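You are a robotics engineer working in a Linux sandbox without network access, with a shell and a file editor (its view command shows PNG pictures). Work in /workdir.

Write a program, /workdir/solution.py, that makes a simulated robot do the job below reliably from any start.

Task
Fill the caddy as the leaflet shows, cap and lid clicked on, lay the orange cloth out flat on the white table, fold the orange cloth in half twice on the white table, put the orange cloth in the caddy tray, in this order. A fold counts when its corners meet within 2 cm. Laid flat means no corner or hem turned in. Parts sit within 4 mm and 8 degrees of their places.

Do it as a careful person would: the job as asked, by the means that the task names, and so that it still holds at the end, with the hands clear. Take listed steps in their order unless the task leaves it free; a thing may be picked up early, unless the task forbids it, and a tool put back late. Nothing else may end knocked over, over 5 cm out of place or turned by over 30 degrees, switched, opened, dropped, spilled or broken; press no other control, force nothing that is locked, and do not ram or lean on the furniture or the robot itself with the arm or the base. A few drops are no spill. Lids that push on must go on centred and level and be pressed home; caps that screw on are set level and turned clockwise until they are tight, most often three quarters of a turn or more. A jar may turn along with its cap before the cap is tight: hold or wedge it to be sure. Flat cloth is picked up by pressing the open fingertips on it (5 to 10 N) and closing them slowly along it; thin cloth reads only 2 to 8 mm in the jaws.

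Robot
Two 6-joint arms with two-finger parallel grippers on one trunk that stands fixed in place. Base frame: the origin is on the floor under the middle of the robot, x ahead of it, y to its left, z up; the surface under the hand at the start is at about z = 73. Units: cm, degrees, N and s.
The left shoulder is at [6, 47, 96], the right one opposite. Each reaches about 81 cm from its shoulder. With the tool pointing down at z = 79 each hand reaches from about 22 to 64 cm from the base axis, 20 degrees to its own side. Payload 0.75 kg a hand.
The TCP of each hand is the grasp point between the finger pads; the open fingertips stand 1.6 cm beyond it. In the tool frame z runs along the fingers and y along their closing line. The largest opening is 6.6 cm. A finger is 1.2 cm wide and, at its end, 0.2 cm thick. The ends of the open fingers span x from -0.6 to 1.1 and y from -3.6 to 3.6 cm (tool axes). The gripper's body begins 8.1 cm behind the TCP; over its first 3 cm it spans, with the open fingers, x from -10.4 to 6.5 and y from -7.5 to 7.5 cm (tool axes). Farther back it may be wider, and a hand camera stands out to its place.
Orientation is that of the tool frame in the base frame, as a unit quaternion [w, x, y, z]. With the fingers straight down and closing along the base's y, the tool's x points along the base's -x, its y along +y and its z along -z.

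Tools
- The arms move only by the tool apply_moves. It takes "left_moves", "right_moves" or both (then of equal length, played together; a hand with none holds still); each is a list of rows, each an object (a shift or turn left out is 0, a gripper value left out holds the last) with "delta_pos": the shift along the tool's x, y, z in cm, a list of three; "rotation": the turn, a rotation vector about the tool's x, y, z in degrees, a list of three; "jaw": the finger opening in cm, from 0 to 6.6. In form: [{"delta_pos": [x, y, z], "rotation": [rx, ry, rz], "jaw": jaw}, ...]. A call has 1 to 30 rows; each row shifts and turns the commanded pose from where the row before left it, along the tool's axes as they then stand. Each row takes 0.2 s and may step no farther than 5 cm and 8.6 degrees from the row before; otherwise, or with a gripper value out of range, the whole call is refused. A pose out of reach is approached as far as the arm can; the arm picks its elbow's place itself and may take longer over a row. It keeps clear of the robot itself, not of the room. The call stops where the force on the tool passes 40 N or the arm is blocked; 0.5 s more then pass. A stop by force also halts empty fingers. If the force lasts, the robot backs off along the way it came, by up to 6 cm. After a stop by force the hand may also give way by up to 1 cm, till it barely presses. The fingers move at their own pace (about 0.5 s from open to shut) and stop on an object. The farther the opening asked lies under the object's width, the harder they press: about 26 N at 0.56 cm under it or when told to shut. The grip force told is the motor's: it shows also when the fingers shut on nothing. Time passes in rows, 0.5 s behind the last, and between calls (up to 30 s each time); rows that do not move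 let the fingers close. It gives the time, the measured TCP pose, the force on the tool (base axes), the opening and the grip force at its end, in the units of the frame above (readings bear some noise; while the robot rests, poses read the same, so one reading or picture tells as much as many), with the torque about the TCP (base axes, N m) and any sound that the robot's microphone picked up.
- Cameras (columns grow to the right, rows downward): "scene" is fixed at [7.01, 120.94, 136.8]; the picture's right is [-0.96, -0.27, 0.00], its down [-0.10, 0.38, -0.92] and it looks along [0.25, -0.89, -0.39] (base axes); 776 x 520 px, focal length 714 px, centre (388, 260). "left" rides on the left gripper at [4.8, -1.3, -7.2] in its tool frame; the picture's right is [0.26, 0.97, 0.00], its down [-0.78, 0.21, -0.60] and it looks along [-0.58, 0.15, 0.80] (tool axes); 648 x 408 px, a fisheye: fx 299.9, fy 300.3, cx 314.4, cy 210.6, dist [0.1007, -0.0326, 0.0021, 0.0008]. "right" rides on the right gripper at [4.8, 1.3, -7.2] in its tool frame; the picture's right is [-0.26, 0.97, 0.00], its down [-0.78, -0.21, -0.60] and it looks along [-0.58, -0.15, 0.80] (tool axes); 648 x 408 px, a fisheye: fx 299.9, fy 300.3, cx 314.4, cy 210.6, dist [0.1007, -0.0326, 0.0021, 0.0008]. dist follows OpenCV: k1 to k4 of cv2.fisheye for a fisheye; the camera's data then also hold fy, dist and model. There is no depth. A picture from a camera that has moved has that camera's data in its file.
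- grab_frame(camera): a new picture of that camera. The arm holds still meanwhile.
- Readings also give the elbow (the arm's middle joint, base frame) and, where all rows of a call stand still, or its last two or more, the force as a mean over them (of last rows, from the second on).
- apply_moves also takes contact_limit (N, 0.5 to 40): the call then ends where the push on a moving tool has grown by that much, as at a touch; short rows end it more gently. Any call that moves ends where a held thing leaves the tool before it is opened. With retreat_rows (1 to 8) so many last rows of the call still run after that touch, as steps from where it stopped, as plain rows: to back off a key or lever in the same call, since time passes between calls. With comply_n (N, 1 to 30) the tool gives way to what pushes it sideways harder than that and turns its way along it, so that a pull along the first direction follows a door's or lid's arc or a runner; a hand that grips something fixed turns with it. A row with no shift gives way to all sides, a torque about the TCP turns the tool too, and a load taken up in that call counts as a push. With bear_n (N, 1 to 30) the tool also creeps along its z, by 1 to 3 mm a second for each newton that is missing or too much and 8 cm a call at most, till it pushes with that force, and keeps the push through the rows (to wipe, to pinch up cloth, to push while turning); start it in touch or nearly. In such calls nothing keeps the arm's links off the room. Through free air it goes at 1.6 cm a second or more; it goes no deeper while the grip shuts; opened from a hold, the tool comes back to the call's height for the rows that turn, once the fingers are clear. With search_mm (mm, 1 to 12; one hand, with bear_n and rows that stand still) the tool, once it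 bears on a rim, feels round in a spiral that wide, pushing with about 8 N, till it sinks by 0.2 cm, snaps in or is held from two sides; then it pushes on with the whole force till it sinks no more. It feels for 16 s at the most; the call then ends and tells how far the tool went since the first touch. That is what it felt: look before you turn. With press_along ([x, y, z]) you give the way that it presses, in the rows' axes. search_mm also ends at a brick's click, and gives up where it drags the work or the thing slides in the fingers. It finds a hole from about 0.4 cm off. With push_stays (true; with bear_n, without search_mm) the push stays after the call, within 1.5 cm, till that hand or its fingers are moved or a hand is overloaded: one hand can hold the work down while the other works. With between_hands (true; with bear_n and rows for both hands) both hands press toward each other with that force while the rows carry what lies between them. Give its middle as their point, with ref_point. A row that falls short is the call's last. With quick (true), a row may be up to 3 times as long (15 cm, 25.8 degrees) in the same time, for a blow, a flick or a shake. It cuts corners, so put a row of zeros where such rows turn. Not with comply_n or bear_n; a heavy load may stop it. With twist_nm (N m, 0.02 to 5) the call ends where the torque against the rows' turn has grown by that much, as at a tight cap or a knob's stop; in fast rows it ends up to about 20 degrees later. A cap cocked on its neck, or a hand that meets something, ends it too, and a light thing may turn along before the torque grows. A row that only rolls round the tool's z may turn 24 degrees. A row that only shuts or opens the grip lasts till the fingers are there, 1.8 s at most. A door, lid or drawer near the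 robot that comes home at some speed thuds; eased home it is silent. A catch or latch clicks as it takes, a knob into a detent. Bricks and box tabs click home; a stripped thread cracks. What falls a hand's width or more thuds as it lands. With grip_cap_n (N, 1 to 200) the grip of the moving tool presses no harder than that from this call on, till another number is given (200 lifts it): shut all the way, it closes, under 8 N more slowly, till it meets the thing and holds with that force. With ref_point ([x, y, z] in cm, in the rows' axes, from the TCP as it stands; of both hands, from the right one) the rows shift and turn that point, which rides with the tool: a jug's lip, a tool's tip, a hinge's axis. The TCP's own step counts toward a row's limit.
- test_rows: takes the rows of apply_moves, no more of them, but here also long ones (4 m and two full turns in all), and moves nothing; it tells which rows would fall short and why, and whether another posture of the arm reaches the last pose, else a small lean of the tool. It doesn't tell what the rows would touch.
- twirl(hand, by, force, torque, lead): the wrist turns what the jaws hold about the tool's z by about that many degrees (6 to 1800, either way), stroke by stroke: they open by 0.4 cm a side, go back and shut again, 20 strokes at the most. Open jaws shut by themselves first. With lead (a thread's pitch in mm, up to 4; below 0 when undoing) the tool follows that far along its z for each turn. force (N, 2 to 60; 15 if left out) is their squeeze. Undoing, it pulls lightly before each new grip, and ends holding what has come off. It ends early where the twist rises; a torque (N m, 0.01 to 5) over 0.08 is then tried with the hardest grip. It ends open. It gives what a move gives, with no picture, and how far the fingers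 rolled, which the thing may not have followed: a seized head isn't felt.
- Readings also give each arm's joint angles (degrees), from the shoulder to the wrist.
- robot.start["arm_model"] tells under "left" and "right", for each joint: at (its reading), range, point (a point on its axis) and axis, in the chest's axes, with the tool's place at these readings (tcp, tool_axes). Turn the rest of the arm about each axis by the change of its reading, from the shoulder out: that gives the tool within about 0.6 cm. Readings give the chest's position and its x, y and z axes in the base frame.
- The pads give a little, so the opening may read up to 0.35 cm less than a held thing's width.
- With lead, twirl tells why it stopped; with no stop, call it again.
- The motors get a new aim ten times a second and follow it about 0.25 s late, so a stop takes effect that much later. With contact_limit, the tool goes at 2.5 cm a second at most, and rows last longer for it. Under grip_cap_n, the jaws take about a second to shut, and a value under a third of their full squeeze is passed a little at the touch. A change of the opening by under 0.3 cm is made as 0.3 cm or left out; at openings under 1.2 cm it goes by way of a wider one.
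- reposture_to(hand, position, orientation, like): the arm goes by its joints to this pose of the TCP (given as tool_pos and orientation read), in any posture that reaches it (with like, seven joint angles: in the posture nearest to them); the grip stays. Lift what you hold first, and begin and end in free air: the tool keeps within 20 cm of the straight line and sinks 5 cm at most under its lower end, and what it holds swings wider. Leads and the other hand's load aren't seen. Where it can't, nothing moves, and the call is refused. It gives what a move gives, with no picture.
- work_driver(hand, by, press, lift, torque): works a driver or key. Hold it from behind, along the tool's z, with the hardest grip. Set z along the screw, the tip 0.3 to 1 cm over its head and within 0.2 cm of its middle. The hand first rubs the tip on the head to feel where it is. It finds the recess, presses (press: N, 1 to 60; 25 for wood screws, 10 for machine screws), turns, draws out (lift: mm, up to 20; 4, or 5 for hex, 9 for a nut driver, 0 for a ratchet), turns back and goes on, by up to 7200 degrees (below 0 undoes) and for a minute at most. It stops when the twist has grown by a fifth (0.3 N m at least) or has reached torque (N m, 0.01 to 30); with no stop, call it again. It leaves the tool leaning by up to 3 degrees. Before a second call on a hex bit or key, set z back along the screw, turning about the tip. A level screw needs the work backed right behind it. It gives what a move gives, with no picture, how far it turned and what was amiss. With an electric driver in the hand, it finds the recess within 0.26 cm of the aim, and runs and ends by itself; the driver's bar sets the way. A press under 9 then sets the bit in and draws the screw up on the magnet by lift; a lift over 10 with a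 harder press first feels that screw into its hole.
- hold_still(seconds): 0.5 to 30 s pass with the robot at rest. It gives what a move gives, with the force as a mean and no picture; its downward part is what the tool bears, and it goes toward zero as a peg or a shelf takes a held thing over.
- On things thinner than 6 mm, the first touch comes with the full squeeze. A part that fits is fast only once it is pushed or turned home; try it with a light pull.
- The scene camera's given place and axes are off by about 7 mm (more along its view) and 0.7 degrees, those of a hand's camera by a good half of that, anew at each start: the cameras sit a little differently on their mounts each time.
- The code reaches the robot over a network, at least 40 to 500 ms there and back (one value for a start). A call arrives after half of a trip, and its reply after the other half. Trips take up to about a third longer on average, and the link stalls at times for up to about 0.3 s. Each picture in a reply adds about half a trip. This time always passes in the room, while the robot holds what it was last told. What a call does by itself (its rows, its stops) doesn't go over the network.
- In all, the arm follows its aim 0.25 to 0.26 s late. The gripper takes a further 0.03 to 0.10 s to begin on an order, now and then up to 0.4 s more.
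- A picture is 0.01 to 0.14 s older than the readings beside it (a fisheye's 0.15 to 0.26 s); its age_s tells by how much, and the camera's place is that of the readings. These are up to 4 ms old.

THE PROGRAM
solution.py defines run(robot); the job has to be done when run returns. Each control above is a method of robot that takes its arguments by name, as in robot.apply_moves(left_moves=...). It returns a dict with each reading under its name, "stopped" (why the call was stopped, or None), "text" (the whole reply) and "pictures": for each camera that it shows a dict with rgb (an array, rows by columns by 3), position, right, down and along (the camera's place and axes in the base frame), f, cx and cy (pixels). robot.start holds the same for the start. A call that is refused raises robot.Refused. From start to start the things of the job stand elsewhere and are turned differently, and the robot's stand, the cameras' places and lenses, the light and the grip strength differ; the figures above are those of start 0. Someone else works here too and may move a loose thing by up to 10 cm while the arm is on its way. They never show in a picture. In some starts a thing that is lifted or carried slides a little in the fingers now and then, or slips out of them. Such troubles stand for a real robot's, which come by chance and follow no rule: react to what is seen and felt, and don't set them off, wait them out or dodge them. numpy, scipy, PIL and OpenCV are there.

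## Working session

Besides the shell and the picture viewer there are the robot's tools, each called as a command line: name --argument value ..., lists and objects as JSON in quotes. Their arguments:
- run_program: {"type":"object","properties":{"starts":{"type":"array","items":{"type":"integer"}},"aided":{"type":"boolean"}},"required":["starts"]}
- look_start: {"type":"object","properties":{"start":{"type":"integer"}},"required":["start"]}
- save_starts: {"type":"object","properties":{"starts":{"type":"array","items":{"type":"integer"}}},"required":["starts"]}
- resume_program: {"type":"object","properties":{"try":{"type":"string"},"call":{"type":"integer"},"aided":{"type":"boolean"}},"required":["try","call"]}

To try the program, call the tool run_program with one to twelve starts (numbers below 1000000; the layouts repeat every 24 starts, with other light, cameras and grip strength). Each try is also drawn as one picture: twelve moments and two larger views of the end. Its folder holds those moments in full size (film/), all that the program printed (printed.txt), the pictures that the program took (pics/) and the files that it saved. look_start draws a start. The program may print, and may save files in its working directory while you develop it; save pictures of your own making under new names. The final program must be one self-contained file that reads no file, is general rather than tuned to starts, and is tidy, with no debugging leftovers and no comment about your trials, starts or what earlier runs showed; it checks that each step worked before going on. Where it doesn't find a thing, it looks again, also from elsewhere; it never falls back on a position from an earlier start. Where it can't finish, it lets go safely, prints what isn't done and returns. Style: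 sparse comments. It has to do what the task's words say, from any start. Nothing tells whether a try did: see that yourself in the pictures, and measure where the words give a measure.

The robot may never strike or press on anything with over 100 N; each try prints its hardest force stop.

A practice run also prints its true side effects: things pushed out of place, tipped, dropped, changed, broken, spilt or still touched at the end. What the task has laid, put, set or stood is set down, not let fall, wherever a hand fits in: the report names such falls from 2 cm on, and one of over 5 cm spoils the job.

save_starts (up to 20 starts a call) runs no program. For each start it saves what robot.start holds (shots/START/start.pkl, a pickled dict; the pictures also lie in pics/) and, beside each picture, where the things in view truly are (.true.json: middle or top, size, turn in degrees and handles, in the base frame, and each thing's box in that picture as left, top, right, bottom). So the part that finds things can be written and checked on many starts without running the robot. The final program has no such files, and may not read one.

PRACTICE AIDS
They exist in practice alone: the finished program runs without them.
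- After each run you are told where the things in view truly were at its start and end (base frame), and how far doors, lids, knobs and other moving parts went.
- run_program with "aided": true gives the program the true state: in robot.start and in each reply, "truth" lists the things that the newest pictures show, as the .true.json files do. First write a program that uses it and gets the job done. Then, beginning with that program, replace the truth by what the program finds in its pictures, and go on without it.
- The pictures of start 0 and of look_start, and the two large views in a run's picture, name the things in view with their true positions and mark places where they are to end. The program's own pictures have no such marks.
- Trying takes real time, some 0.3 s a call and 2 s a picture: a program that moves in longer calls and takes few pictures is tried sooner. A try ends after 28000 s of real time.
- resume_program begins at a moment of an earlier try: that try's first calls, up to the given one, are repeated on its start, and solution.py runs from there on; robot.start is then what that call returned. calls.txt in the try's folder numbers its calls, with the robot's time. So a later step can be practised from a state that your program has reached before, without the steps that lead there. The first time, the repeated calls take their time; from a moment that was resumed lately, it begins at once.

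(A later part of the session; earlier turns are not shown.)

```bash
cd /workdir && cat src/f_sheet.py src/i_fill.py
```

```text
# ---------------------------------------------------------------- the cloth as seen from above

SIDE = 27.0


def across(v):
    return vec(-v[1], v[0])


def angle_between(a, b):
    return abs(wrap(heading(a) - heading(b)))


def line_through(points):
    middle = points.mean(0)
    along = np.linalg.svd(points - middle, full_matrices=False)[2][0]
    return middle, along * np.sign(along @ (points[-1] - points[0]))


def in_order(corners):
    """Near right, near left, far right and far left corner."""
    corners = corners[np.argsort(corners[:, 0])]
    return [p for pair in (corners[:2], corners[2:]) for p in pair[np.argsort(pair[:, 1])]]


def box_of(sheet):
    return in_order(cv2.boxPoints(cv2.minAreaRect(np.float32(sheet.outline))).astype(float))


class Corner:
    """A convex corner of an outline. Its sides lead ahead and back along the outline and stay straight for runs."""

    def __init__(self, outline, index):
        self.index, self.sides, self.runs, middles = index, [], [], []
        for way in (1, -1):
            points = outline[(index + way * np.arange(len(outline) // 2)) % len(outline)]
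            end = 14
            for _ in range(4):
                middle, along = line_through(points[3:min(max(end - 3, 14), 40)])
                end = 3 + int(np.argmax(np.r_[np.abs((points[3:] - middle) @ across(along)) > 0.7, True]))
            middles.append(middle)
            self.sides.append(along)
            self.runs.append(norm(points[end - 1] - points[0]))
        self.angle = angle_between(*self.sides)
        self.p = outline[index]
        meet = middles[0] + self.sides[0] * np.linalg.lstsq(np.column_stack(self.sides), middles[1] - middles[0], None)[0][0]
        self.blunt = norm(meet - self.p)
        if self.blunt < 1.2:
            self.p = meet
        self.trueness = math.exp(-((self.angle - 88) / 18) ** 2 - (self.blunt / 1.2) ** 2) * min(1, min(self.runs) / 6)


class Sheet:
    """The cloth's outline. Each later group of views overrides the earlier ones where it sees."""
    CELL, STEP, LOW = 0.2, 0.25, vec(18, -62)

    def __init__(self, *groups, level=TABLE + 0.15):
        grid = self.LOW + self.CELL * np.moveaxis(np.indices((290, 580)), 0, -1)
        points = np.dstack([grid, np.full(grid.shape[:2], level)])
        shown = np.full(grid.shape[:2], np.nan, np.float32)
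        for views in groups:
            least = np.fmin.reduce([self.cloth_in(view, points) for view in views])
            shown = np.where(np.isnan(least), shown, least)
        self.groups, self.level, self.unseen = groups, level, np.isnan(shown)
        labels, n = ndimage.label(cv2.morphologyEx((shown > 0.42).view(np.uint8), cv2.MORPH_OPEN, np.ones((3, 3), np.uint8)))
        sizes = np.bincount(labels.ravel(), minlength=2)[1:]
        self.found = sizes.max() * self.CELL ** 2 > 12
        self.corners, self.whole = [], False
        if not self.found:
            return
        self.mask = ndimage.binary_fill_holes(labels == 1 + sizes.argmax())
        self.mask |= (shown > 0.42) & ndimage.binary_dilation(self.mask, iterations=3)
        self.whole = not (ndimage.binary_dilation(self.mask, iterations=2) & ~self.mask & self.unseen).any()
        self.area = self.mask.sum() * self.CELL ** 2
        self.middle = grid[self.mask].mean(0)
        self.inside = np.float32(self.CELL * np.where(self.mask, ndimage.distance_transform_edt(self.mask) - 0.5,
                                                      0.5 - ndimage.distance_transform_edt(~self.mask)))
        contours = cv2.findContours(self.mask.view(np.uint8), cv2.RETR_EXTERNAL, cv2.CHAIN_APPROX_NONE)[0]
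        ring = self.LOW + self.CELL * ndimage.gaussian_filter1d(max(contours, key=len)[:, 0, ::-1] * 1.0, 1, 0, mode='wrap')
        if cv2.contourArea(np.float32(ring), True) < 0:
            ring = ring[::-1]
        ring = np.vstack([ring, ring[:1]])
        along = np.r_[0, np.cumsum(np.linalg.norm(np.diff(ring, axis=0), axis=1))]
        self.outline = np.column_stack([np.interp(np.arange(0, along[-1], self.STEP), along, c) for c in ring.T])
        ahead, back = np.roll(self.outline, -9, 0) - self.outline, self.outline - np.roll(self.outline, 9, 0)
        bend = wrap(np.degrees(np.arctan2(ahead[:, 1], ahead[:, 0]) - np.arctan2(back[:, 1], back[:, 0])))
        peaks = (bend > 28) & (bend == ndimage.maximum_filter1d(bend, 15, mode='wrap'))
        self.corners = [Corner(self.outline, k) for k in np.flatnonzero(peaks)]

    @staticmethod
    def cloth_in(view, points):
        """How orange each point looks; not a number where something dark or the picture's edge hides it."""
        hue, saturation, value = np.moveaxis(view.hsv, -1, 0)
        orange = saturation * np.clip(2 - np.abs(wrap(hue - COLOURS['orange'][0])) / 9, 0, 1)
        dark = cv2.dilate(((value < 0.42) & (saturation < 0.3)).view(np.uint8), np.ones((5, 5), np.uint8)) > 0
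        px = view.pixels(points)
        hidden = (sample(dark.view(np.uint8), px, cv2.INTER_NEAREST) > 0) | ~view.sees(px)
        return np.where(hidden, np.nan, sample(np.float32(orange), px))

    def value_at(self, image, points):
        return sample(image, ((np.asarray(points) - self.LOW) / self.CELL)[..., ::-1])

    def depth(self, points):
        """How far points lie inside the outline."""
        return self.value_at(self.inside, points)

    def creased(self, corner, inward):
        """How far inside the outline the last view still shows an edge or a roll, on the way in from a corner."""
        view = self.groups[-1][-1]
        ahead, aside = np.mgrid[-1:10.5:0.1, -2:2:0.1]
        points = corner + ahead[..., None] * inward + aside[..., None] * across(inward)
        px = view.pixels(np.dstack([points, np.full(ahead.shape, self.level)]))
        slope = 10 * ndimage.gaussian_gradient_magnitude(np.log(sample(view.rgb[..., 0], px) + 5), 1.5)
        depth = np.minimum(self.depth(points), (ahead - np.abs(aside)) / 1.414 + 0.5)
        inside = (depth > 0.4) & ndimage.binary_erosion(view.sees(px), iterations=5)
        depths = np.sort(depth[inside & (slope > max(0.3, 4 * np.median(slope[inside]) if inside.any() else 0))])
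        return depths[-15] if len(depths) > 25 else 0.0

    def between(self, a, b):
        """The outline from one corner ahead to another."""
        return np.roll(self.outline, -a.index, 0)[:(b.index - a.index) % len(self.outline) + 1]

    def corner_near(self, p, within):
        edge = ndimage.binary_dilation(self.unseen, iterations=3).view(np.uint8)
        near = [c for c in self.corners if norm(c.p - p) < within and not self.value_at(edge, self.outline[c.index])]
        return min(near, key=lambda c: norm(c.p - p) + abs(c.angle - 88) / 30, default=None)

    def quad(self):
        """The four corners that span most of the cloth, anticlockwise, and how far the outline strays from them."""
        if len(self.corners) < 4:
            return None, 99.0
        best = max(itertools.combinations(self.corners, 4), key=lambda cs: cv2.contourArea(np.float32([c.p for c in cs])))
        stray = max(np.abs((self.between(a, b) - a.p) @ across(unit(b.p - a.p))).max()
                    for a, b in zip(best, best[1:] + best[:1]))
        return np.array([c.p for c in best]), stray


# ---------------------------------------------------------------- filling the caddy

class Hold:
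    """A part in a hand: its base and its axis in the tool frame."""

    def __init__(self, arm, part):
        q = arm.now
        self.arm, self.part, self.pitch = arm, part, norm(q[4:])
        part.foot = part.hidden = 0.0
        self.base, self.axis = (part.base - q[:3]) @ axes(q) * [1, 0, 1], unit(UP @ axes(q) * [1, 0, 1])

    def world(self):
        q = self.arm.now
        return q[:3] + axes(q) @ self.base, axes(q) @ self.axis

    def pose(self, base, yaw, up=UP):
        """The hand's pose that stands the part on a point."""
        R = attitude(yaw, self.pitch * toward(yaw))
        R = Rotation.align_vectors([up], [R @ self.axis])[0].as_matrix() @ R
        return self.arm.as_pose(base - R @ self.base, R)

    def measure(self, view, hidden=0.0):
        """Follows the part if it has shifted in the fingers. hidden: how deep it is in its socket."""
        q, bands = self.arm.now, self.part.shown(hidden)
        best = self.part.fit(view, *self.world(), [0.15, 0.1, 0.15, 0.7, 1, 0.1], axes(q), bands)
        trial, least = best, max(best[2] + 0.1, 0.55)
        for _ in range(3 if best[2] < 0.88 else 0):
            trial = self.part.fit(view, *trial[:2], [0.3, 0.1, 0.5, 1, 5, 0.1], axes(q), bands)
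            if trial[2] > least:
                best, least = trial, trial[2]
        old = self.base, self.axis
        if best[2] > 0.55:
            self.base, self.axis = (best[0] - q[:3]) @ axes(q), best[1] @ axes(q)
        note('     in hand %.2f' % best[2], self.base - old[0], np.degrees(self.axis - old[1]).round(1))
        return best[2] > 0.55

    def kept(self):
        return abs(self.arm.gap - 2 * self.part.radius + 0.1) < 0.5


class Filling:
    def __init__(self, cell):
        self.cell, self.left, self.right = cell, cell.left, cell.right

    def on_table(self, base):
        return 20 < base[0] < self.cell.caddy.origin[0] + 19 and abs(base[1]) < 62

    def seek(self, part, views):
        found = part.find(views, self.on_table)
        part.base = part.base if found is None else found
        return found is not None

    def search(self, part):
        """Looks for a part from above, first where it was last seen."""
        spots = [vec(36, y) for y in (-30, -8, 14, -46)]
        if part.base is not None:
            spots.insert(0, part.base[:2])
        views, part.base = [], None
        for spot in spots:
            arm = self.left if spot[1] > -2 else self.right
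            views.append(self.cell.look_from(arm, arm.viewing(at(spot, TABLE), 36, arm.azimuth(spot))))
            if self.seek(part, views):
                note(self.cell.robot.n, '  found', part.name, part.base)
                return
        raise Trouble('the %s was not found' % part.name)

    def best_yaw(self, arm, pose_for, gap, balls, around=165, least=0.8):
        """The yaw at which the hand has most room to come straight down to a pose, or None."""
        best = (0.2, None)
        azimuth = arm.azimuth(pose_for(0))
        for off in np.linspace(-around, around, 23):
            q = pose_for(azimuth + off)
            spare = min(arm.spare(q), arm.spare(raised(q, 4)))
            if spare > least:
                room = min(clearance(raised(q, z), gap, balls) for z in (0, 2.5, 5, 8))
                best = max(best, (min(room, 2) + 0.1 * min(spare, 3) - 0.002 * abs(off), azimuth + off), key=lambda b: b[0])
        return best[1]

    def placing_yaw(self, arm, part, goal, pose_for, least):
        balls = self.cell.obstacles(part)
        balls = balls[np.linalg.norm(balls[:, :2] - goal[:2], axis=1) > 3.1]
        return self.best_yaw(arm, pose_for, 2 * part.radius + 1.4, balls, 66, least)

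    def plan_grasp(self, arm, part, goal):
        """A grasp from which the part can also be stood on the goal, or None."""
        balls = self.cell.obstacles(part)
        for pitch in range(8, 39, 3):
            def grasp(yaw, base=part.base):
                return tip_pose(base + part.grip * UP, yaw, pitch * toward(yaw))

            if self.placing_yaw(arm, part, goal, lambda yaw: grasp(yaw, goal), 2.0) is not None:
                yaw = self.best_yaw(arm, grasp, part.opening, balls)
                if yaw is not None:
                    return grasp(yaw)
        return None

    def travel(self, arm, q, part=None, **options):
        """Goes to a pose above everything on the way. A held part is carried no higher than need be."""
        high = TABLE + 14.5
        if part:
            balls, path = self.cell.obstacles(part), np.linspace(arm.tip, tip_of(q), 20)
            near = np.linalg.norm(balls[:, None, :2] - path[:, :2], axis=2).min(1) - balls[:, 3] < 6
            high = min(high, (balls[near, 2] + balls[near, 3]).max(initial=TABLE + 4) + 2.5) + part.grip
        return arm.fly(raised(arm.aim, max(0, high - arm.tip[2])), raised(q, max(0, high - tip_of(q)[2])), q, **options)

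    def let_go(self, arm, part):
        arm.go(raised(arm.aim, 0.2), jaw=2 * part.radius + 1.4, rest=2)
        arm.creep(raised(arm.now, part.height - part.grip + 2.5), 1.5, False)

    def pick(self, arm, part, q):
        """Grips a part. Gives the hold, or None if the grasp has to be planned anew."""
        expected, over = part.base, part.height - part.grip + 2.5
        self.cell.park(*[other for other in self.cell.arms if other is not arm])
        self.travel(arm, q + np.r_[-2 * toward(q[3]), over + 1.5, 0, 0, 0], jaw=part.opening)
        if not self.seek(part, [arm.look()]):
            note(self.cell.robot.n, '  NOT SEEN', part.name)
            return self.search(part)
        note(self.cell.robot.n, '  pick', arm.side, part.name, q.round(), 'seen', part.base - expected)
        if norm(part.base - expected) > 2.5:
            return None
        q[:3] += part.base - expected
        arm.go(raised(q, over))
        wait = max(0.3, 1.5 - part.grip)
        for _ in range(2):
            arm.settle(raised(q, wait), 0.3, 2)
            view = arm.look()
            base, _, share = max((part.fit(view, part.base + 0.3 * at(toward(q[3]), 0) * k, UP, [0.5, 0.5, 0.25, 0.1, 0.1, 0.1])
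                                  for k in (0, -1, 1)), key=lambda fit: fit[2])
            note('     close %.2f' % share, base - part.base, 'miss', base + part.grip * UP - arm.tip)
            if share < 0.4:
                arm.go(raised(q, over))
                return None
            q[:3] += base - part.base
            part.base = base
            if norm((tip_of(q) - arm.tip)[:2]) < 0.6 and share > 0.7:
                break
        arm.settle(q, 0.2, 2 if part.grip > 1.5 else 1)
        arm.jaw(0, rest=2)
        if part.foot:
            self.cell.fixtures.append((*part.base[:2], TABLE + 0.8, 2.4))
        hold = Hold(arm, part)
        note('     gap', arm.gap, hold.base, hold.axis)
        if not hold.kept():
            self.let_go(arm, part)
            return None
        arm.creep(raised(arm.now, 3.5), 1.0, False)
        return hold

    def sight_caddy(self, hold, slack):
        view = hold.arm.look()
        hold.measure(view)
        hold.part.hide(view, *hold.world())
        placed, clear = [part for part in self.cell.parts if part.placed], view.clear
        for part in placed:
            part.hide(view, part.base, UP, max(0, Caddy.SOCKETS[part.socket][4] - part.seat))
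        seen = self.cell.caddy.seen_in(view, slack, 0.7)
        if hold.part.name == 'cap' and not (seen and seen.share > 0.7):
            view.clear, caddy = clear, self.cell.caddy
            base, _, share = placed[-1].fit(view, placed[-1].base, UP, [slack / 2, slack / 2, 0.1, 0.1, 0.1, 0.1])
            note('    by spray', share, base - placed[-1].base)
            if share > 0.6:
                seen = Caddy(caddy.origin, caddy.yaw)
                seen.origin, seen.R, seen.share, seen.count = caddy.origin + base - placed[-1].base, caddy.R, share, 0
        if seen:
            self.cell.set_caddy(seen)
            note(self.cell.robot.n, '    caddy %.2f' % seen.share, seen.count, seen.origin, turn_of(seen.R), 'off', self.off(hold),
                 np.degrees(hold.world()[1] @ seen.R)[:2].round(1))
        return seen is not None and seen.share > 0.55

    def off(self, hold):
        """How far a held part is from its seat, in the caddy's axes."""
        return (hold.world()[0] - self.cell.caddy.place_of(hold.part, hold.part.seat)) @ self.cell.caddy.R

    def bring(self, hold):
        """Carries a part to above its place. Gives the yaw of the hand, or None if the part is lost."""
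        arm, part, cell = hold.arm, hold.part, self.cell
        for _ in range(3):
            seat = cell.caddy.place_of(part, part.seat)
            yaw = self.placing_yaw(arm, part, seat, lambda yaw: hold.pose(seat, yaw), 0.5)
            if yaw is None:
                raise Trouble('the place of the %s is out of reach' % part.name)
            note('  bring', part.name, 'yaw', yaw, 'pitch', hold.pitch)
            self.travel(arm, hold.pose(cell.caddy.place_of(part, part.entry + 3.5), yaw), part)
            if not hold.kept():
                return None
            if self.sight_caddy(hold, 1.5):
                return yaw
            note('  CADDY NOT SEEN')
            cell.find_caddy(arm, hold)
        raise Trouble('the caddy could not be made out')

    def insert(self, hold):
        """Lowers a part into its place and presses it home. Tells whether it got there."""
        arm, part, cell = hold.arm, hold.part, self.cell
        depth, clicks = part.entry - part.seat, part.name != part.socket
        short = max(depth - 1.3, 0.1)

        def above(height):
            return hold.pose(cell.caddy.place_of(part, part.seat + height), yaw, cell.caddy.R[:, 2])

        def inside():
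            return self.off(hold)[2] < short + 0.45 + 0.17 * min(attempt, 2) and norm(self.off(hold)[:2]) < 0.9 and hold.kept()

        def state(label):
            note(cell.robot.n, '    ', label, self.off(hold), np.degrees(hold.world()[1])[:2].round(1), arm.gap, arm.force.round(),
                 [l[-20:] for l in cell.heard.split('\n') if l.startswith('heard') or 'first touch' in l])

        yaw = None
        for attempt in range(6):
            yaw = self.bring(hold) if yaw is None else yaw
            if yaw is None:
                return False
            arm.settle(above(depth + 1.0), 0.3, 2)
            if not hold.kept():
                return False
            if not self.sight_caddy(hold, 0.4):
                yaw = None
                continue
            if norm(self.off(hold)[:2]) > 0.5:
                arm.settle(above(depth + 1.0), 0.2, 2)
                self.sight_caddy(hold, 0.4)
            arm.settle(above(depth + 0.4), 0.1)
            state('poised')
            cell.clicked = False
            arm.creep(above(short), 0.3, False)
            state('lowered')
            if not inside() and not cell.clicked:
                if not arm.press(9, rest=4, search_mm=3 + attempt // 2):
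                    arm.unload()
                state('searched')
            if inside() and not clicks and self.off(hold)[2] > 0.6:
                arm.creep(raised(arm.now, 0.1 - self.off(hold)[2]), 0.5, False)
                state('seated')
            elif inside() and clicks and not cell.clicked:
                arm.creep(raised(arm.now, -0.9 - self.off(hold)[2]), 0.3, False)
                state('pushed')
                arm.unload()
            if inside() and not cell.clicked:
                hold.measure(arm.look(), 0 if clicks else depth - self.off(hold)[2])
                state('checked')
            if cell.clicked or self.off(hold)[2] < 1.2 and inside():
                self.let_go(arm, part)
                return (not clicks or cell.clicked or self.press_home(part, above(0))) and self.seated(part)
            arm.creep(raised(arm.now, depth + 1.3 - self.off(hold)[2]), 0.8, False)
        raise Trouble('the %s would not go into its place' % part.name)

    def seated(self, part):
        """Whether the hand's camera shows a part upright in its place."""
        seat = self.cell.caddy.place_of(part, part.seat)
        hidden = part.entry - part.seat if part.name == part.socket else 0
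        base, axis, share = part.fit(self.right.look(), seat, UP, [0.4, 0.4, 0.3, 1.5, 1.5, 0.1], bands=part.shown(hidden))
        note(self.cell.robot.n, '    SEATED %.2f' % share, base - seat, np.degrees(axis[:2]))
        return share > 0.5 and norm(base - seat) < 1.2

    def press_home(self, part, q):
        """Presses on top of a lid or cap with both fingertips. Tells whether it clicked."""
        arm = self.right
        top = tip_pose(self.cell.caddy.place_of(part, part.seat + part.height), q[3], q[4:])
        arm.go(raised(top, 2.5), jaw=1.2 * part.radius, rest=1)
        arm.settle(raised(top, 1.1), 0.2)
        arm.creep(raised(top, -0.5), 0.4, False)
        if not self.cell.clicked:
            arm.press(28, rest=5)
        note(self.cell.robot.n, '    pressed home', self.cell.clicked, arm.tip - tip_of(top))
        arm.unload()
        arm.creep(raised(arm.now, 3), 1.5, False)
        return self.cell.clicked

    def relay(self, part):
        """The left hand brings a part within the right hand's reach."""
        balls, arm = self.cell.obstacles(part), self.left
        spots = [vec(x, y, TABLE) for x in range(30, 42, 2) for y in range(-10, 2, 2)]
        spot = max(spots, key=lambda p: min(7, (np.linalg.norm(balls[:, :2] - p[:2], axis=1) - balls[:, 3]).min())
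                   - 0.05 * norm(p - vec(32, -5, TABLE)))
        q = self.plan_grasp(arm, part, spot)
        note('  relay', part.name, spot, q)
        if q is None:
            raise Trouble('the %s is out of reach' % part.name)
        hold = self.pick(arm, part, q)
        if not hold:
            return
        yaw = self.best_yaw(arm, lambda yaw: hold.pose(spot, yaw), part.opening, balls)
        self.travel(arm, hold.pose(spot + 3 * UP, yaw), part)
        if hold.kept():
            hold.measure(arm.look())
            arm.settle(hold.pose(spot + 0.7 * UP, yaw), 1, 1)
            arm.creep(hold.pose(spot - 0.4 * UP, yaw), 0.4, False)
            note('  relayed', hold.world())
            self.let_go(arm, part)
        part.base = at(hold.world()[0], TABLE)

    def put(self, part):
        for _ in range(7):
            q = self.plan_grasp(self.right, part, self.cell.caddy.place_of(part, part.seat))
            if q is None:
                self.relay(part)
                continue
            hold = self.pick(self.right, part, q)
            if hold and self.insert(hold):
                part.base, part.placed = self.cell.caddy.place_of(part, part.seat), True
                return
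            if hold:
                note(self.cell.robot.n, '  LOST', part.name, self.right.tip)
                part.base = at(self.right.tip, TABLE)
                self.search(part)
        raise Trouble('the %s could not be taken' % part.name)

    def fill(self):
        for part in self.cell.parts:
            self.seek(part, self.cell.views)
        for part in self.cell.parts:
            if part.base is None:
                self.search(part)
        for part in self.cell.parts:
            self.put(part)
```

```bash
cd /workdir && cat exp/common.py exp/clothlog.py exp/g1.py exp/m1.py; cat tmp/ed.py; cat tmp/sm.py
```

```text
import pickle, time, os


class Logged:
    def __init__(self, robot):
        self._r = robot; self.start = robot.start; self.Refused = robot.Refused
        self._f = open('log.pkl', 'wb'); self.n = 0; self.t0 = time.time(); self.last = robot.start; self.truth = {}
        self._dump('start', {}, robot.start)
    def _dump(self, name, kw, r):
        r = dict(r)
        for t in r.get('truth') or []: self.truth[t['name']] = t
        if r.get('pictures'):
            r['pictures'] = {c: dict(p, rgb=None) for c, p in r['pictures'].items()}
        pickle.dump((self.n, name, kw, r, time.time() - self.t0), self._f); self._f.flush()
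    def __getattr__(self, name):
        fn = getattr(self._r, name)
        def call(**kw):
            r = fn(**kw); self.n += 1; self.last = r
            self._dump(name, kw, r)
            if r.get('stopped') or 'out of reach' in r['text']: note(self.n, 'STOP', (r.get('stopped') or '')[:90] or [l for l in r['text'].split(chr(10)) if 'out of reach' in l][0][:120])
            return r
        return call

np.set_printoptions(precision=2, suppress=True, linewidth=170)
START = int(os.getcwd().split('start')[-1]) if 'start' in os.getcwd() else -1
_notes = open('notes.txt', 'w')
def note(*a):
    print(*[round(float(x), 2) if isinstance(x, (float, np.floating)) else x for x in a], file=_notes, flush=True)


def cloth(robot):
    t = robot.truth['orange cloth']
    return np.array(t['own_corners']), t


def spread_of(robot):
    C = cloth(robot)[0]; return np.array(sorted(norm(C[i] - C[j]) for i in range(4) for j in range(i))).round(1)


def dump_state(c, **more):
    st = dict(arms={a.side: {k: v for k, v in vars(a).items() if k not in ('rig', 'mount')} for a in c.arms},
              mounts={a.side: vars(a.mount) for a in c.arms}, caddy=vars(c.caddy), truth=c.robot.truth, n=c.robot.n,
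              parts=[(p.base, p.placed, p.foot, p.hidden) for p in c.parts],
              cell={k: v for k, v in vars(c).items() if k not in ('robot', 'left', 'right', 'arms', 'caddy', 'parts', 'views')}, **more)
    pickle.dump(st, open('state%03d.pkl' % c.robot.n, 'wb'))


def restore(robot, path):
    st = pickle.load(open(path, 'rb'))
    c = object.__new__(Cell); c.robot = robot; vars(c).update(st['cell']); c.views = []
    for side in ('left', 'right'):
        a = object.__new__(Arm); vars(a).update(st['arms'][side]); a.rig = c
        a.mount = object.__new__(Mount); vars(a.mount).update(st['mounts'][side])
        setattr(c, side, a)
    c.arms = (c.left, c.right); c.caddy = Caddy(); vars(c.caddy).update(st['caddy']); c.parts = make_parts()
    for p, s in zip(c.parts, st['parts']): p.base, p.placed, p.foot, p.hidden = s
    for k, t in st['truth'].items(): robot.truth.setdefault(k, t)
    robot.n = st['n']
    return c, st


def clear_parts(c):
    o = c.caddy.origin; last = None
    for n in ['screen spray', 'putty tin', 'spray cap', 'putty lid']:
        t = c.robot.truth.get(n)
        if t is None or t['centre'][1] < o[1] + 9.5: continue
        p = vec(*t['centre']); z = 77 if n == 'screen spray' else 73.2
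        arm = c.right if p[1] < 0 else c.left
        if last not in (None, arm): c.park(last)
        last = arm
        q = arm.tip_at(at(p, z)); arm.go(raised(q, 14), raised(q, 3), q, jaw=6.6, step=4.8); arm.jaw(0, rest=1)
        g = arm.tip_at(vec(o[0] - 24.5, p[1], z + 14), None)
        arm.go(raised(q, 12), g, step=4.8); arm.jaw(6.6)

def plan_pic(v, x=(20, 66), y=(-32, 36), cell=0.16):
    g = np.stack(np.meshgrid(np.arange(x[1], x[0], -cell), np.arange(y[1], y[0], -cell), indexing='ij'), -1)
    px = v.pixels(np.dstack([g, np.full(g.shape[:2], 73.2)]))
    im = sample(v.rgb / v.white * 215, px); ok = v.sees(px)
    return np.clip(im, 0, 255)[:, :, ::-1], ok, lambda p: tuple(int(round(a)) for a in ((y[1] - p[1]) / cell, (x[1] - p[0]) / cell))


class Enough(Exception): pass


class Watched(Folding):
    k = 0; im = None; LIMIT = 99; CAP = 1e9; PICS = False
    def save(self):
        if self.im is not None: cv2.imwrite('s%02d.png' % self.k, self.im)
    def dump(self):
        dump_state(self.cell, work={k: v for k, v in vars(self).items() if k not in ('cell', 'left', 'right', 'views', 'im', 'f')})
    def survey(self):
        S = super().survey(); robot = self.cell.robot
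        y = round(S.middle[1])
        a, oa, f = plan_pic(self.views[-1][0], y=(y - 23, y + 23))
        self.im = np.ascontiguousarray(a.astype(np.uint8)); self.f = f; self.k += 1
        txt = ''; q, stray = S.quad()
        if self.k == 1: note('ROOM', self.front, self.right_end, self.left_end)
        shape = '' if q is None else 'sides %s diag %s stray %.1f' % (np.linalg.norm(q - np.roll(q, 1, 0), axis=1).round(1), np.linalg.norm(q - np.roll(q, 2, 0), axis=1)[:2].round(1), stray)
        if 'orange cloth' in robot.truth:
            C, t = cloth(robot); txt = '%.2f' % t['lies_open']
            for i, p in enumerate(C): cv2.circle(self.im, f(p), 3, [(255, 0, 0), (255, 255, 0), (255, 0, 255), (255, 255, 255)][i], -1 if p[2] < 73.22 else 1)
            note(robot.n, 'SURVEY', self.k, 'area', S.area / 729, 'open', txt, C.round(1).ravel(), spread_of(robot), shape if S.area > 0.8 * 729 else '', 't', round(time.time() - robot.t0))
        else: note(robot.n, 'SURVEY', self.k, 'area', S.area / 729, shape)
        for c in S.corners: cv2.circle(self.im, f(c.p), 1, (0, 200, 0), -1)
        cv2.putText(self.im, '%d/%d a%.2f %s' % (START, self.k, S.area / 729, txt), (4, 14), 0, .5, (0, 0, 255), 1)
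        self.save(); self.dump(); pickle.dump(S, open('sheet%02d.pkl' % self.k, 'wb')) if False else None
        if (self.k > self.LIMIT or time.time() - robot.t0 > self.CAP) and not getattr(self, 'folding', 0) and not self.is_flat(S) or time.time() - robot.t0 > self.CAP + 900: raise Enough()
        return S
    def note_grasp(self, g, attempt):
        arm = g.arm; s = g.stance; line = toward(s.q[3] + 90) * s.opening / 2; t = arm.tip[:2]
        note(self.cell.robot.n, ' ', type(g).__name__, arm.side[0], attempt, 'corner', g.corner.round(1), 'off', (arm.tip - tip_of(s.q)).round(1), 'yaw', round(s.q[3]), 'skew', s.skew, 'pitch', s.pitch,
             'op', s.opening, *(('depth', g.depth, 'inset', g.inset, 'level', g.level, 'margin', g.margin_note) if isinstance(g, Hem) else ()), 'GAP', arm.gap)
        col = ((0, 0, 0) if isinstance(g, Pinch) else (200, 0, 0)) if arm.gap > 0.07 else (0, 0, 255)
        cv2.line(self.im, self.f(t + line), self.f(t - line), col, 2); cv2.putText(self.im, '%.2f' % arm.gap, self.f(t + (1.5, 2)), 0, .35, col, 1); self.save()
    def note_step(self, label, *a):
        c = self.cell; shown = label.split()[0] in self.PICS if self.PICS else False
        if shown: min(c.arms, key=lambda x: (x.gap > 2, x.sign)).look()
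        fresh = (shown or label.startswith('landed') or label.startswith('land ') or label.startswith('trail')) and 'orange cloth' in c.robot.truth
        note(c.robot.n, '  ', label, *a, *['%s %s %.2f' % (x.side[0].upper(), x.tip.round(1), x.gap) for x in c.arms if x.gap < 2], '|', ' '.join(str(p) for p in cloth(c.robot)[0]) if fresh else '')
    def lay_flat(self, ready):
        self.folding = 0; r = super().lay_flat(ready); self.folding = 1
        return r
    def shake_out(self, sheet):
        note('  SHAKE'); return super().shake_out(sheet)


def run(robot):
    robot = Logged(robot)
    import traceback
    try:
        c = Cell(robot)
        c.calibrate()
        sh, x = c.fit_note
        note('caddy', c.caddy.origin[:2], c.caddy.yaw, sh, x[3:15].round(1), np.abs(x[15:]).max())
        try:
            Filling(c).fill(); note(robot.n, 'FILLED', robot.last['time'], round(time.time() - robot.t0))
        except Exception:
            note(traceback.format_exc()); c.right.jaw(6.6); c.park(*c.arms)
        w = Watched(c); w.CAP = 2600; w.PICS = ('down', 'released')
        w.finish()
        c.right.go(c.right.viewing(c.caddy.origin, 30, 0), jaw=6.6, rest=1); c.right.look()
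        note('END', c.caddy.local(cloth(robot)[0]).ravel(), spread_of(robot), round(time.time() - robot.t0))
    except Exception:
        note(traceback.format_exc())


import json
def variant():
    L = json.load(open('/workdir/tmp/variants.json')); v = L.pop(0); json.dump(L, open('/workdir/tmp/variants.json', 'w')); return v


def trial(w, hem, V, held):
    c, arm = w.cell, hem.arm
    hem.MARGIN = V.get('margin', 1.0); hem.FORCE = V.get('F', 14); hem.wanted = (V.get('inset', 2.8), V.get('depth', 2.3))
    base = hem.roll
    hem.roll = lambda gap, attempt: min(V.get('most', 16), math.degrees(V['h'] / max(gap, 0.1))) if 'h' in V else base(gap, 0)
    hem.pull = lambda opening: opening * V.get('pull', 0.72) + V.get('drag', 0)
    hem.stance = None
    assert w.plan([hem], held)
    w.hover([hem]); hem.follow(Sheet(*w.views, [arm.look()], level=TABLE + 0.3), 3.0); assert w.plan([hem], held)
    q = hem.stance.q
    c.go({arm: [raised(q, 3.2)]}, jaw=hem.stance.opening); c.creep({arm: raised(q, 0.9)}, 0.7, False)
    arm.press(hem.FORCE, rest=4); hem.pinned()
    T = lambda: cloth(c.robot)[0].ravel()
    note(c.robot.n, 'pinned depth', hem.depth, 'inset', hem.inset, 'margin', hem.margin_note, 'tip', arm.tip, arm.now[3:], T())
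    if V.get('drag'):
        d = V['drag']; c.press({arm: arm.rows([hem.rolled(arm.aim, 0, d * s) for s in (.25, .5, .75, 1, 1)])}, hem.FORCE); arm.look()
        note(c.robot.n, 'dragged', arm.tip, T())
    hem.pull = lambda opening: opening * V.get('pull', 0.72)
    shares = np.r_[np.linspace(1, 0, int(arm.gap / V.get('step', 0.45)) + 2)[1:], 0, 0]
    q, gap = arm.aim, arm.gap; n = len(shares) - 2
    actual = (arm.now[4:] - hem.stance.pitch * toward(hem.stance.q[3])) @ hem.line()
    poses = [hem.rolled(q, hem.roll(gap * s, 0) + hem.DEFLECTION * (1 - s) - actual, hem.pull(gap) * (1 - s)) for s in shares]
    for part in ((slice(0, n // 2), slice(n // 2, None)) if V.get('chunks') else [slice(0, None)]):
        st = c.press({arm: [dict(r, jaw=float(gap * s)) for r, s in zip(arm.rows(poses[part]), shares[part])]}, hem.FORCE); arm.look()
        note(c.robot.n, 'gap', arm.gap, st and st[:20], arm.tip, arm.now[3:], T())
    if st: arm.jaw(0, rest=1)
    for k in range(V.get('chew', 0)):
        if arm.gap < 0.4: break
        q = arm.aim
        if k % 2 == 0: st = c.press({arm: arm.rows([tip_pose(tip_of(q), q[3] + t, q[4:]) for t in (8, 16, 8, 0, -8, -16, -8, 0, 0)], 0)}, 6)
        else: st = c.press({arm: [{'jaw': 1.4}, {'jaw': 0.0}, {'jaw': 0.0}]}, 6)
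        note(c.robot.n, 'chew', k, arm.gap, st and st[:20], arm.tip, T())
        if st: arm.jaw(0, rest=1)
    p0 = arm.tip[:2]
    for ahead, z in V.get('way', ((3, 8),)):
        arm.go(hem.pose(p0 + ahead * hem.inward, z, -8), step=2.2, rest=1); arm.look()
        note(c.robot.n, 'up', z, arm.gap, arm.tip, T())


def run(robot):
    robot = Logged(robot)
    import traceback
    try:
        V = variant(); note('VARIANT', V)
        c, st = restore(robot, '/workdir/runs/042_start110/state250.pkl')
        for a in c.arms: a.read(robot.start) if a.side + '_tool_pos' in robot.start else None
        w = Watched(c); vars(w).update(st['work']); w.CAP = 1e9; w.k = 0; w.im = np.zeros((9, 9, 3), np.uint8); w.f = lambda p: (0, 0)
        w.views = [[c.right.look()]]; sheet = Sheet(*w.views)
        hems, targets = w.far_hems(sheet, box_of(sheet), 2)
        held = []
        if 'spine' in V:
            r = hems[1]; r.wanted = (V.get('rinset', 1.7), 2.3); r.stance = None; hems[0].stance = None; w.plan(hems)
            assert w.take([r]); held = [r]; ahead, aside, z = V['spine']
            c.right.go(r.pose(c.right.tip[:2] + ahead * r.inward + aside * r.along, z, -5, pitch=r.stance.pitch), step=1.5, rest=1)
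            note(robot.n, 'spine', c.right.gap, c.right.tip, c.right.now[3:])
        else: c.park(c.right)
        trial(w, hems[0], V, held)
    except Exception:
        note(traceback.format_exc())
def sub(path, old, new):
    s=open(path).read(); assert s.count(old)==1,(path,old,s.count(old)); open(path,'w').write(s.replace(old,new))
import sys,re,glob
run=sys.argv[1]
for d in sorted(glob.glob('runs/%s_start*'%run), key=lambda d:int(d.split('start')[-1])):
    if len(sys.argv)>2 and d.split('start')[-1] not in sys.argv[2:]: continue
    out=[]
    for l in open(d+'/notes.txt'):
        w=l.split()
        if not w: continue
        if w[0]=='VARIANT': out.append(l.strip()[8:])
        elif 'SURVEY' in l:
            m=re.search(r'SURVEY (\d+) area ([\d.]+)( open ([\d.]+))?',l); out.append('\n  #%s[%s] %s'%(m.group(1),w[0],m.group(4) or m.group(2)))
            m=re.search(r'stray ([\d.]+)',l)
            if m: out.append('s'+m.group(1))
        elif len(w)>1 and w[1] in('Hem','Pinch'): out.append('%s%s%s:%s'%(w[1][0],w[2],w[3] if w[3]!='0' else '',w[-1]))
        elif 'taut' in l: out.append('T%.0f'%float(w[2]))
        elif w[0] in('FLAT','FOLD1','FOLD2','END','SHAKE'): out.append(l.strip())
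        elif 'no plan' in l: out.append('NOPLAN')
        elif 'repin' in l: out.append('rp')
        elif 'STOP' in l: out.append('!'+('reach' if 'reach' in l else 'left' if 'left the tool' in l else 'force' if 'force' in l else l[10:40]))
        elif 'Error' in l or 'Trouble' in l: out.append(l.strip())
    print(d.split('/')[1], re.sub(r'\n  #',' |#',' '.join(out)))
```

```bash
cd /workdir && for r in 050 051 052 053; do echo == $r; cut -c1-150 runs/${r}_start110/notes.txt; done; cat tmp/mr.py; grep -n "landed\|FOLD\|land \|over\|box" runs/042_start110/notes.txt | tail -22 | cut -c1-110
```

```text
== 050
VARIANT {'chunks': 1, 'spine': [3, 0, 7], 'depth': 3.2, 'F': 10, 'inset': 3.3}
259   Hem r 0 corner [53.2 -3.8] off [-0.4  0.6  1.1] yaw -103 skew -20 pitch -24 op 3.6 depth 2.23 inset 2.02 level 0.54 margin 1.0 GAP 0.22
Traceback (most recent call last):
  File "solution.py", line 2302, in run
    assert w.take([r]); held = [r]; ahead, aside, z = V['spine']
           ~~~~~~^^^^^
  File "solution.py", line 1482, in take
    self.note_grasp(grip, attempt)
    ~~~~~~~~~~~~~~~^^^^^^^^^^^^^^^
  File "solution.py", line 2239, in note_grasp
    cv2.line(self.im, self.f(t + line), self.f(t - line), col, 2); cv2.putText(self.im, '%.2f' % arm.gap, self.f(t + (1.5, 2)), 0, .35, col, 1); self.
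                      ^^^^^^
AttributeError: 'Watched' object has no attribute 'f'

== 051
VARIANT {'depth': 4.6, 'pull': 0.6, 'margin': 0.8, 'chew': 4}
258 pinned depth 4.5 inset 2.87 margin 0.95 tip [49.34  6.76 72.86] [97.59 -1.48 -4.18] [51.6  9.1 73.2 25.   7.  73.3 24.1  6.2 73.5 50.9  9.7 73.3]
260 gap 0.7 None [48.24  6.39 72.79] [98.49 -6.05 -7.15] [49.   8.1 74.6 27.1  8.6 73.3 26.4  8.  73.5 48.7  8.1 74.4]
261 chew 0 0.32 None [46.62  6.17 72.85] [47.3  7.9 74.7 26.6  8.6 73.3 25.9  7.9 73.5 47.2  7.9 74.5]
263 up 8 0.29 [43.66  6.16 79.24] [43.7  8.  81.1 26.6  8.6 73.3 25.9  7.9 73.5 43.7  8.  80.8]
== 052
VARIANT {'depth': 3.5, 'pull': 0.6, 'margin': 0.8, 'chew': 4}
258 pinned depth 3.37 inset 3.19 margin 1.2 tip [50.15  6.59 72.84] [97.49 -1.88 -4.53] [51.5  9.  73.2 25.   7.  73.3 24.1  6.2 73.5 50.9  9.7 73.3]
260 gap 0.28 None [49.12  5.9  72.82] [98.01 -6.2  -7.7 ] [49.7  7.7 74.8 26.7  8.3 73.3 26.1  7.7 73.5 49.7  8.  74.6]
262 up 8 0.26 [46.04  5.82 78.21] [46.1  7.6 80.2 24.1  7.6 73.3 23.5  6.9 73.5 46.1  7.9 80. ]
== 053
VARIANT {'chunks': 1, 'spine': [1, 0, 6], 'h': 0.25, 'most': 10, 'F': 10, 'depth': 2.6, 'inset': 3.3, 'chew': 4}
259   Hem r 0 corner [53.3 -3.8] off [-0.3  0.5  1.1] yaw -103 skew -20 pitch -24 op 3.6 depth 2.25 inset 2.02 level 0.53 margin 1.0 GAP 0.18
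260 spine 0.18 [51.24 -2.48 76.31] [-102.97    9.98   21.47]
266 pinned depth 2.43 inset 3.17 margin 1.1 tip [51.91  4.15 73.06] [ 97.06  -1.48 -21.36] [53.2  7.1 73.2 26.3  6.9 73.3 25.4  6.1 73.5 52.5  7.6 73.
268 gap 1.66 None [52.13  4.3  73.06] [ 97.46  -4.52 -23.05] [53.7  7.3 73.7 26.7  7.2 73.3 25.9  6.5 73.5 53.   7.6 73.3]
270 gap 0.47 None [51.24  4.06 73.01] [ 98.03  -7.08 -23.71] [52.5  6.6 74.7 26.7  7.2 73.3 25.9  6.5 73.5 52.2  7.1 73.6]
271 chew 0 0.37 None [50.54  3.98 73.02] [52.   6.4 74.6 26.7  7.3 73.3 25.9  6.5 73.5 51.4  7.  73.5]
273 up 8 0.16 [47.35  3.93 79.03] [47.9  7.1 80.3 26.7  7.2 73.3 25.9  6.5 73.5 52.5  7.  73.5]
import sys; sys.path.insert(0,'/workdir/tmp')
from dev import *
# usage: mr.py cols scale crop|- run:n,lo-hi  (pictures by logged call number)
cols,sc,crop=int(sys.argv[1]),float(sys.argv[2]),sys.argv[3]; ims=[]
for a in sys.argv[4:]:
    run,ns=a.split(':'); d='runs/'+run
    G=[e for e in log(d) if e[1]=='grab_frame']
    files=sorted([f for f in glob.glob(d+'/pics/*.png') if not os.path.basename(f).startswith('000')],key=lambda f:int(os.path.basename(f).split('_')[0]))
    files=files[len(files)-len(G):]; calls=[e[0] for e in G]
    for n in ns.split(','):
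        if '-' in n: lo,hi=map(int,n.split('-')); ks=[k for k,c in enumerate(calls) if lo<=c<=hi]
        else: ks=[int(np.argmin([abs(c-int(n)) for c in calls]))]
        for k in ks:
            im=cv2.imread(files[k])
            if 'scene' in files[k]: im=cv2.resize(im[100:406,150:636],(648,408))
            if crop!='-':
                x0,y0,x1,y1=map(int,crop.split(',')); im=im[y0:y1,x0:x1]
            im=np.ascontiguousarray(np.clip((im/255.)**0.85*262,0,255).astype(np.uint8)); cv2.putText(im,run.split('start')[-1]+':'+str(calls[k])+files[k].split('_')[-1][0],(5,20),0,.7,(0,160,0),2); ims.append(im)
mont(ims,'tmp/m.png',cols,sc)
226:534    land l target [27.4 18.7] seen (array([27.4, 18.5]), 93) L [33.2 16.1 79.5] 0.16 R [32.  -4.8 79.5]
227:534    land r target [26.2 -8.2] seen (array([26.4, -8.1]), 90) L [33.2 16.1 79.5] 0.16 R [32.  -4.8 79.5]
228:536    over [array([29.5, 16.1, 75.8]), array([29. , -5.2, 76.5])] L [29.2 15.9 75.3] 0.16 R [28.7 -5.2 75
231:544    landed l 0 [27.4 18.7] True creased 0.52 | [27.6 18.4 74.1] [27.1 19.  73.1] [25.4 -7.7 74.1] [27. 
232:547    landed r 0 [26.3 -8.3] True creased 0.86 | [27.6 18.4 74.1] [27.1 19.  73.1] [25.4 -7.7 74.1] [27. 
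234:554    landed r 1 [26.9 -9.1] True creased 0.79 | [27.5 18.  74.1] [27.1 18.6 73.1] [25.8 -8.3 74.1] [26.9
236:556    FOLD1 True | 
237:556    box 28.20 x 13.94 fill 0.972 | 
238:556    box 28.20 x 13.94 fill 0.972 | 
242:565    box 27.93 x 14.19 fill 0.955 | 
246:574    box 27.87 x 14.00 fill 0.972 | 
249:587    land l target [28.3  7.9] seen (array([27.2,  7. ]), 95) L [37.2  4.1 82.2] 0.17 R [37.4 -3.5 82.9]
250:587    land r target [28.  -6.1] seen (array([27.3, -6. ]), 86) L [37.2  4.1 82.2] 0.17 R [37.4 -3.5 82.9]
251:590    land l target [27.2  7. ] seen None L [32.7  3.9 78.6] 0.17 R [33.  -3.6 79.3] 0.14 | [33.1  6.9 79
252:590    land r target [27.3 -6. ] seen (array([27.3, -6.8]), 58) L [32.7  3.9 78.6] 0.17 R [33.  -3.6 79.3]
253:592    over [array([29.2,  3.9, 75.9]), array([29.5, -4. , 76.5])] L [28.8  3.7 74.8] 0.17 R [29.3 -3.8 75
256:600    landed l 0 [26.4  6.3] True creased 6.94 | [26.1  6.3 74.2] [40.9 -3.6 73.4] [27.1  7.3 74.2] [26.6
260:617    landed l 1 [27.1  6.9] True creased 6.74 | [26.9  7.1 73.8] [41.6 -3.  73.6] [27.9  7.9 74.2] [27.1
264:634    landed l 2 [28.2  7.2] True creased 6.58 | [28.1  7.1 73.7] [43.4 -2.  73.6] [28.9  8.  74.1] [28.2
268:651    landed l 3 [28.9  6.9] True creased 6.83 | [28.9  7.  73.7] [42.9 -4.  73.6] [29.8  7.7 74.1] [28.9
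269:654    landed r 0 [28.6 -6.1] True creased 6.2 | [28.9  7.  73.7] [42.9 -4.  73.6] [29.8  7.7 74.1] [28.9 
273:671    landed r 1 [29.8 -8.1] True creased 4.88 | [29.3  4.9 73.6] [43.6 -5.2 73.5] [30.3  5.9 74.1] [29.4
```

```bash
cd /workdir && python3 tmp/mr.py 3 0.62 - 051_start110:263 052_start110:262 053_start110:273 042_start110:587,600,651 && grep -n "landed" runs/042_start10[2347]/notes.txt | cut -c10-100 | tail -42
```

```text
start104/notes.txt:141:317    landed l 0 [52.1 15.1] True creased 0.0 | [52.  14.7 74.7] [2
start104/notes.txt:142:319    landed l 0 [26.6 14. ] True creased 0.0 | [52.  14.7 74.7] [2
start104/notes.txt:143:322    landed r 0 [ 26.6 -12.2] True creased 0.0 | [52.  14.7 74.7] 
start104/notes.txt:144:324    landed r 0 [ 53.3 -11.7] True creased 0.0 | [52.  14.7 74.7] 
start104/notes.txt:156:352    landed l 0 [27.8 14.5] False creased 2.2 | [25.4 15.1 73.1] [
start104/notes.txt:158:359    landed l 1 [27.8 14.5] False creased 0.0 | [25.5 15.4 73.1] [
start104/notes.txt:159:362    landed r 0 [ 28.1 -12.1] False creased 0.0 | [25.5 15.4 73.1]
start104/notes.txt:177:401    landed l 0 [25.8  8. ] True creased 3.12 | [26.7  7.2 74.3] [
start104/notes.txt:180:413    landed l 1 [25.8  8. ] True creased 3.19 | [26.3  8.5 74.2] [
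start104/notes.txt:183:425    landed l 2 [25.8  8. ] True creased 1.82 | [27.8  8.7 74. ] [
start104/notes.txt:185:432    landed l 3 [25.8  8. ] True creased 1.68 | [28.   9.  73.9] [
start104/notes.txt:186:435    landed r 0 [28.3 -4.7] True creased 3.48 | [28.   9.  73.9] [
start104/notes.txt:189:447    landed r 1 [29.9 -5.1] True creased 5.32 | [28.7  8.2 73.9] [
start104/notes.txt:207:496    landed l 0 [52.3 14.6] True creased 0.0 | [ 24.6 -11.   73.3]
start104/notes.txt:208:498    landed l 0 [27.1 15.3] True creased 0.0 | [ 24.6 -11.   73.3]
start104/notes.txt:209:501    landed r 0 [ 25.  -10.7] True creased 0.0 | [ 24.6 -11.   73.
start104/notes.txt:210:503    landed r 0 [ 51.9 -12.2] True creased 0.0 | [ 24.6 -11.   73.
start104/notes.txt:222:531    landed l 0 [28.3 15.3] True creased 0.6 | [ 24.7 -11.7  73.5]
start104/notes.txt:224:538    landed l 1 [29.  15.3] True creased 0.0 | [ 24.6 -11.7  73.5]
start104/notes.txt:225:541    landed r 0 [ 28.  -10.8] False creased 0.0 | [ 24.6 -11.7  73
start104/notes.txt:247:588    landed l 0 [25.4  4.8] True creased 5.04 | [25.5  5.  73.2] [
start104/notes.txt:251:605    landed l 1 [25.4  4.8] True creased 0.0 | [27.6  5.  73.2] [2
start104/notes.txt:252:608    landed r 0 [27.9 -8.3] True creased 4.58 | [27.6  5.  73.2] [
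start104/notes.txt:255:620    landed r 1 [28.1 -8.6] True creased 5.81 | [29.   4.8 73.2] [
start107/notes.txt:96:183    landed l 0 [52.2 18.1] True creased 0.0 | [26.6 17.4 73.1] [ 2
start107/notes.txt:97:185    landed l 0 [26.6 17. ] True creased 0.0 | [26.6 17.4 73.1] [ 2
start107/notes.txt:98:188    landed r 0 [27.6 -9.8] True creased 0.0 | [26.6 17.4 73.1] [ 2
start107/notes.txt:99:190    landed r 0 [54.2 -8.1] True creased 0.63 | [26.6 17.4 73.1] [ 
start107/notes.txt:101:197    landed r 1 [54.2 -8.6] True creased 0.0 | [26.6 17.4 73.1] [ 
start107/notes.txt:109:219    landed l 0 [54.4 16.1] True creased 0.0 | [25.2 -8.9 73.1] [ 
start107/notes.txt:110:221    landed l 0 [28.  16.4] True creased 1.67 | [25.2 -8.9 73.1] [
start107/notes.txt:112:228    landed l 1 [28.4 16.9] True creased 0.0 | [25.2 -8.8 73.2] [ 
start107/notes.txt:113:231    landed r 0 [25.7 -8.8] True creased 0.0 | [25.2 -8.8 73.2] [ 
start107/notes.txt:114:233    landed r 0 [ 52.5 -10.3] True creased 0.0 | [25.2 -8.8 73.2] 
start107/notes.txt:126:261    landed l 0 [28.6 15.6] True creased 1.43 | [25.9 -9.9 73.2] [
start107/notes.txt:128:268    landed l 1 [29.  15.9] True creased 1.29 | [ 25.9 -10.   73.2
start107/notes.txt:129:271    landed r 0 [ 26.4 -10. ] True creased 1.56 | [ 25.9 -10.   73
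start107/notes.txt:131:278    landed r 1 [ 26.9 -10.3] True creased 0.81 | [ 26.3 -10.2  73
start107/notes.txt:149:316    landed l 0 [26.8 10.1] True creased 1.53 | [27.3 10.2 73.2] [
start107/notes.txt:151:323    landed l 1 [27.3 11. ] True creased 0.0 | [27.6 10.7 73.1] [2
start107/notes.txt:152:326    landed r 0 [26.4 -3. ] True creased 1.64 | [27.6 10.7 73.1] [
start107/notes.txt:154:333    landed r 1 [27.1 -3.1] True creased 0.73 | [28.2 10.6 73.1] [
```

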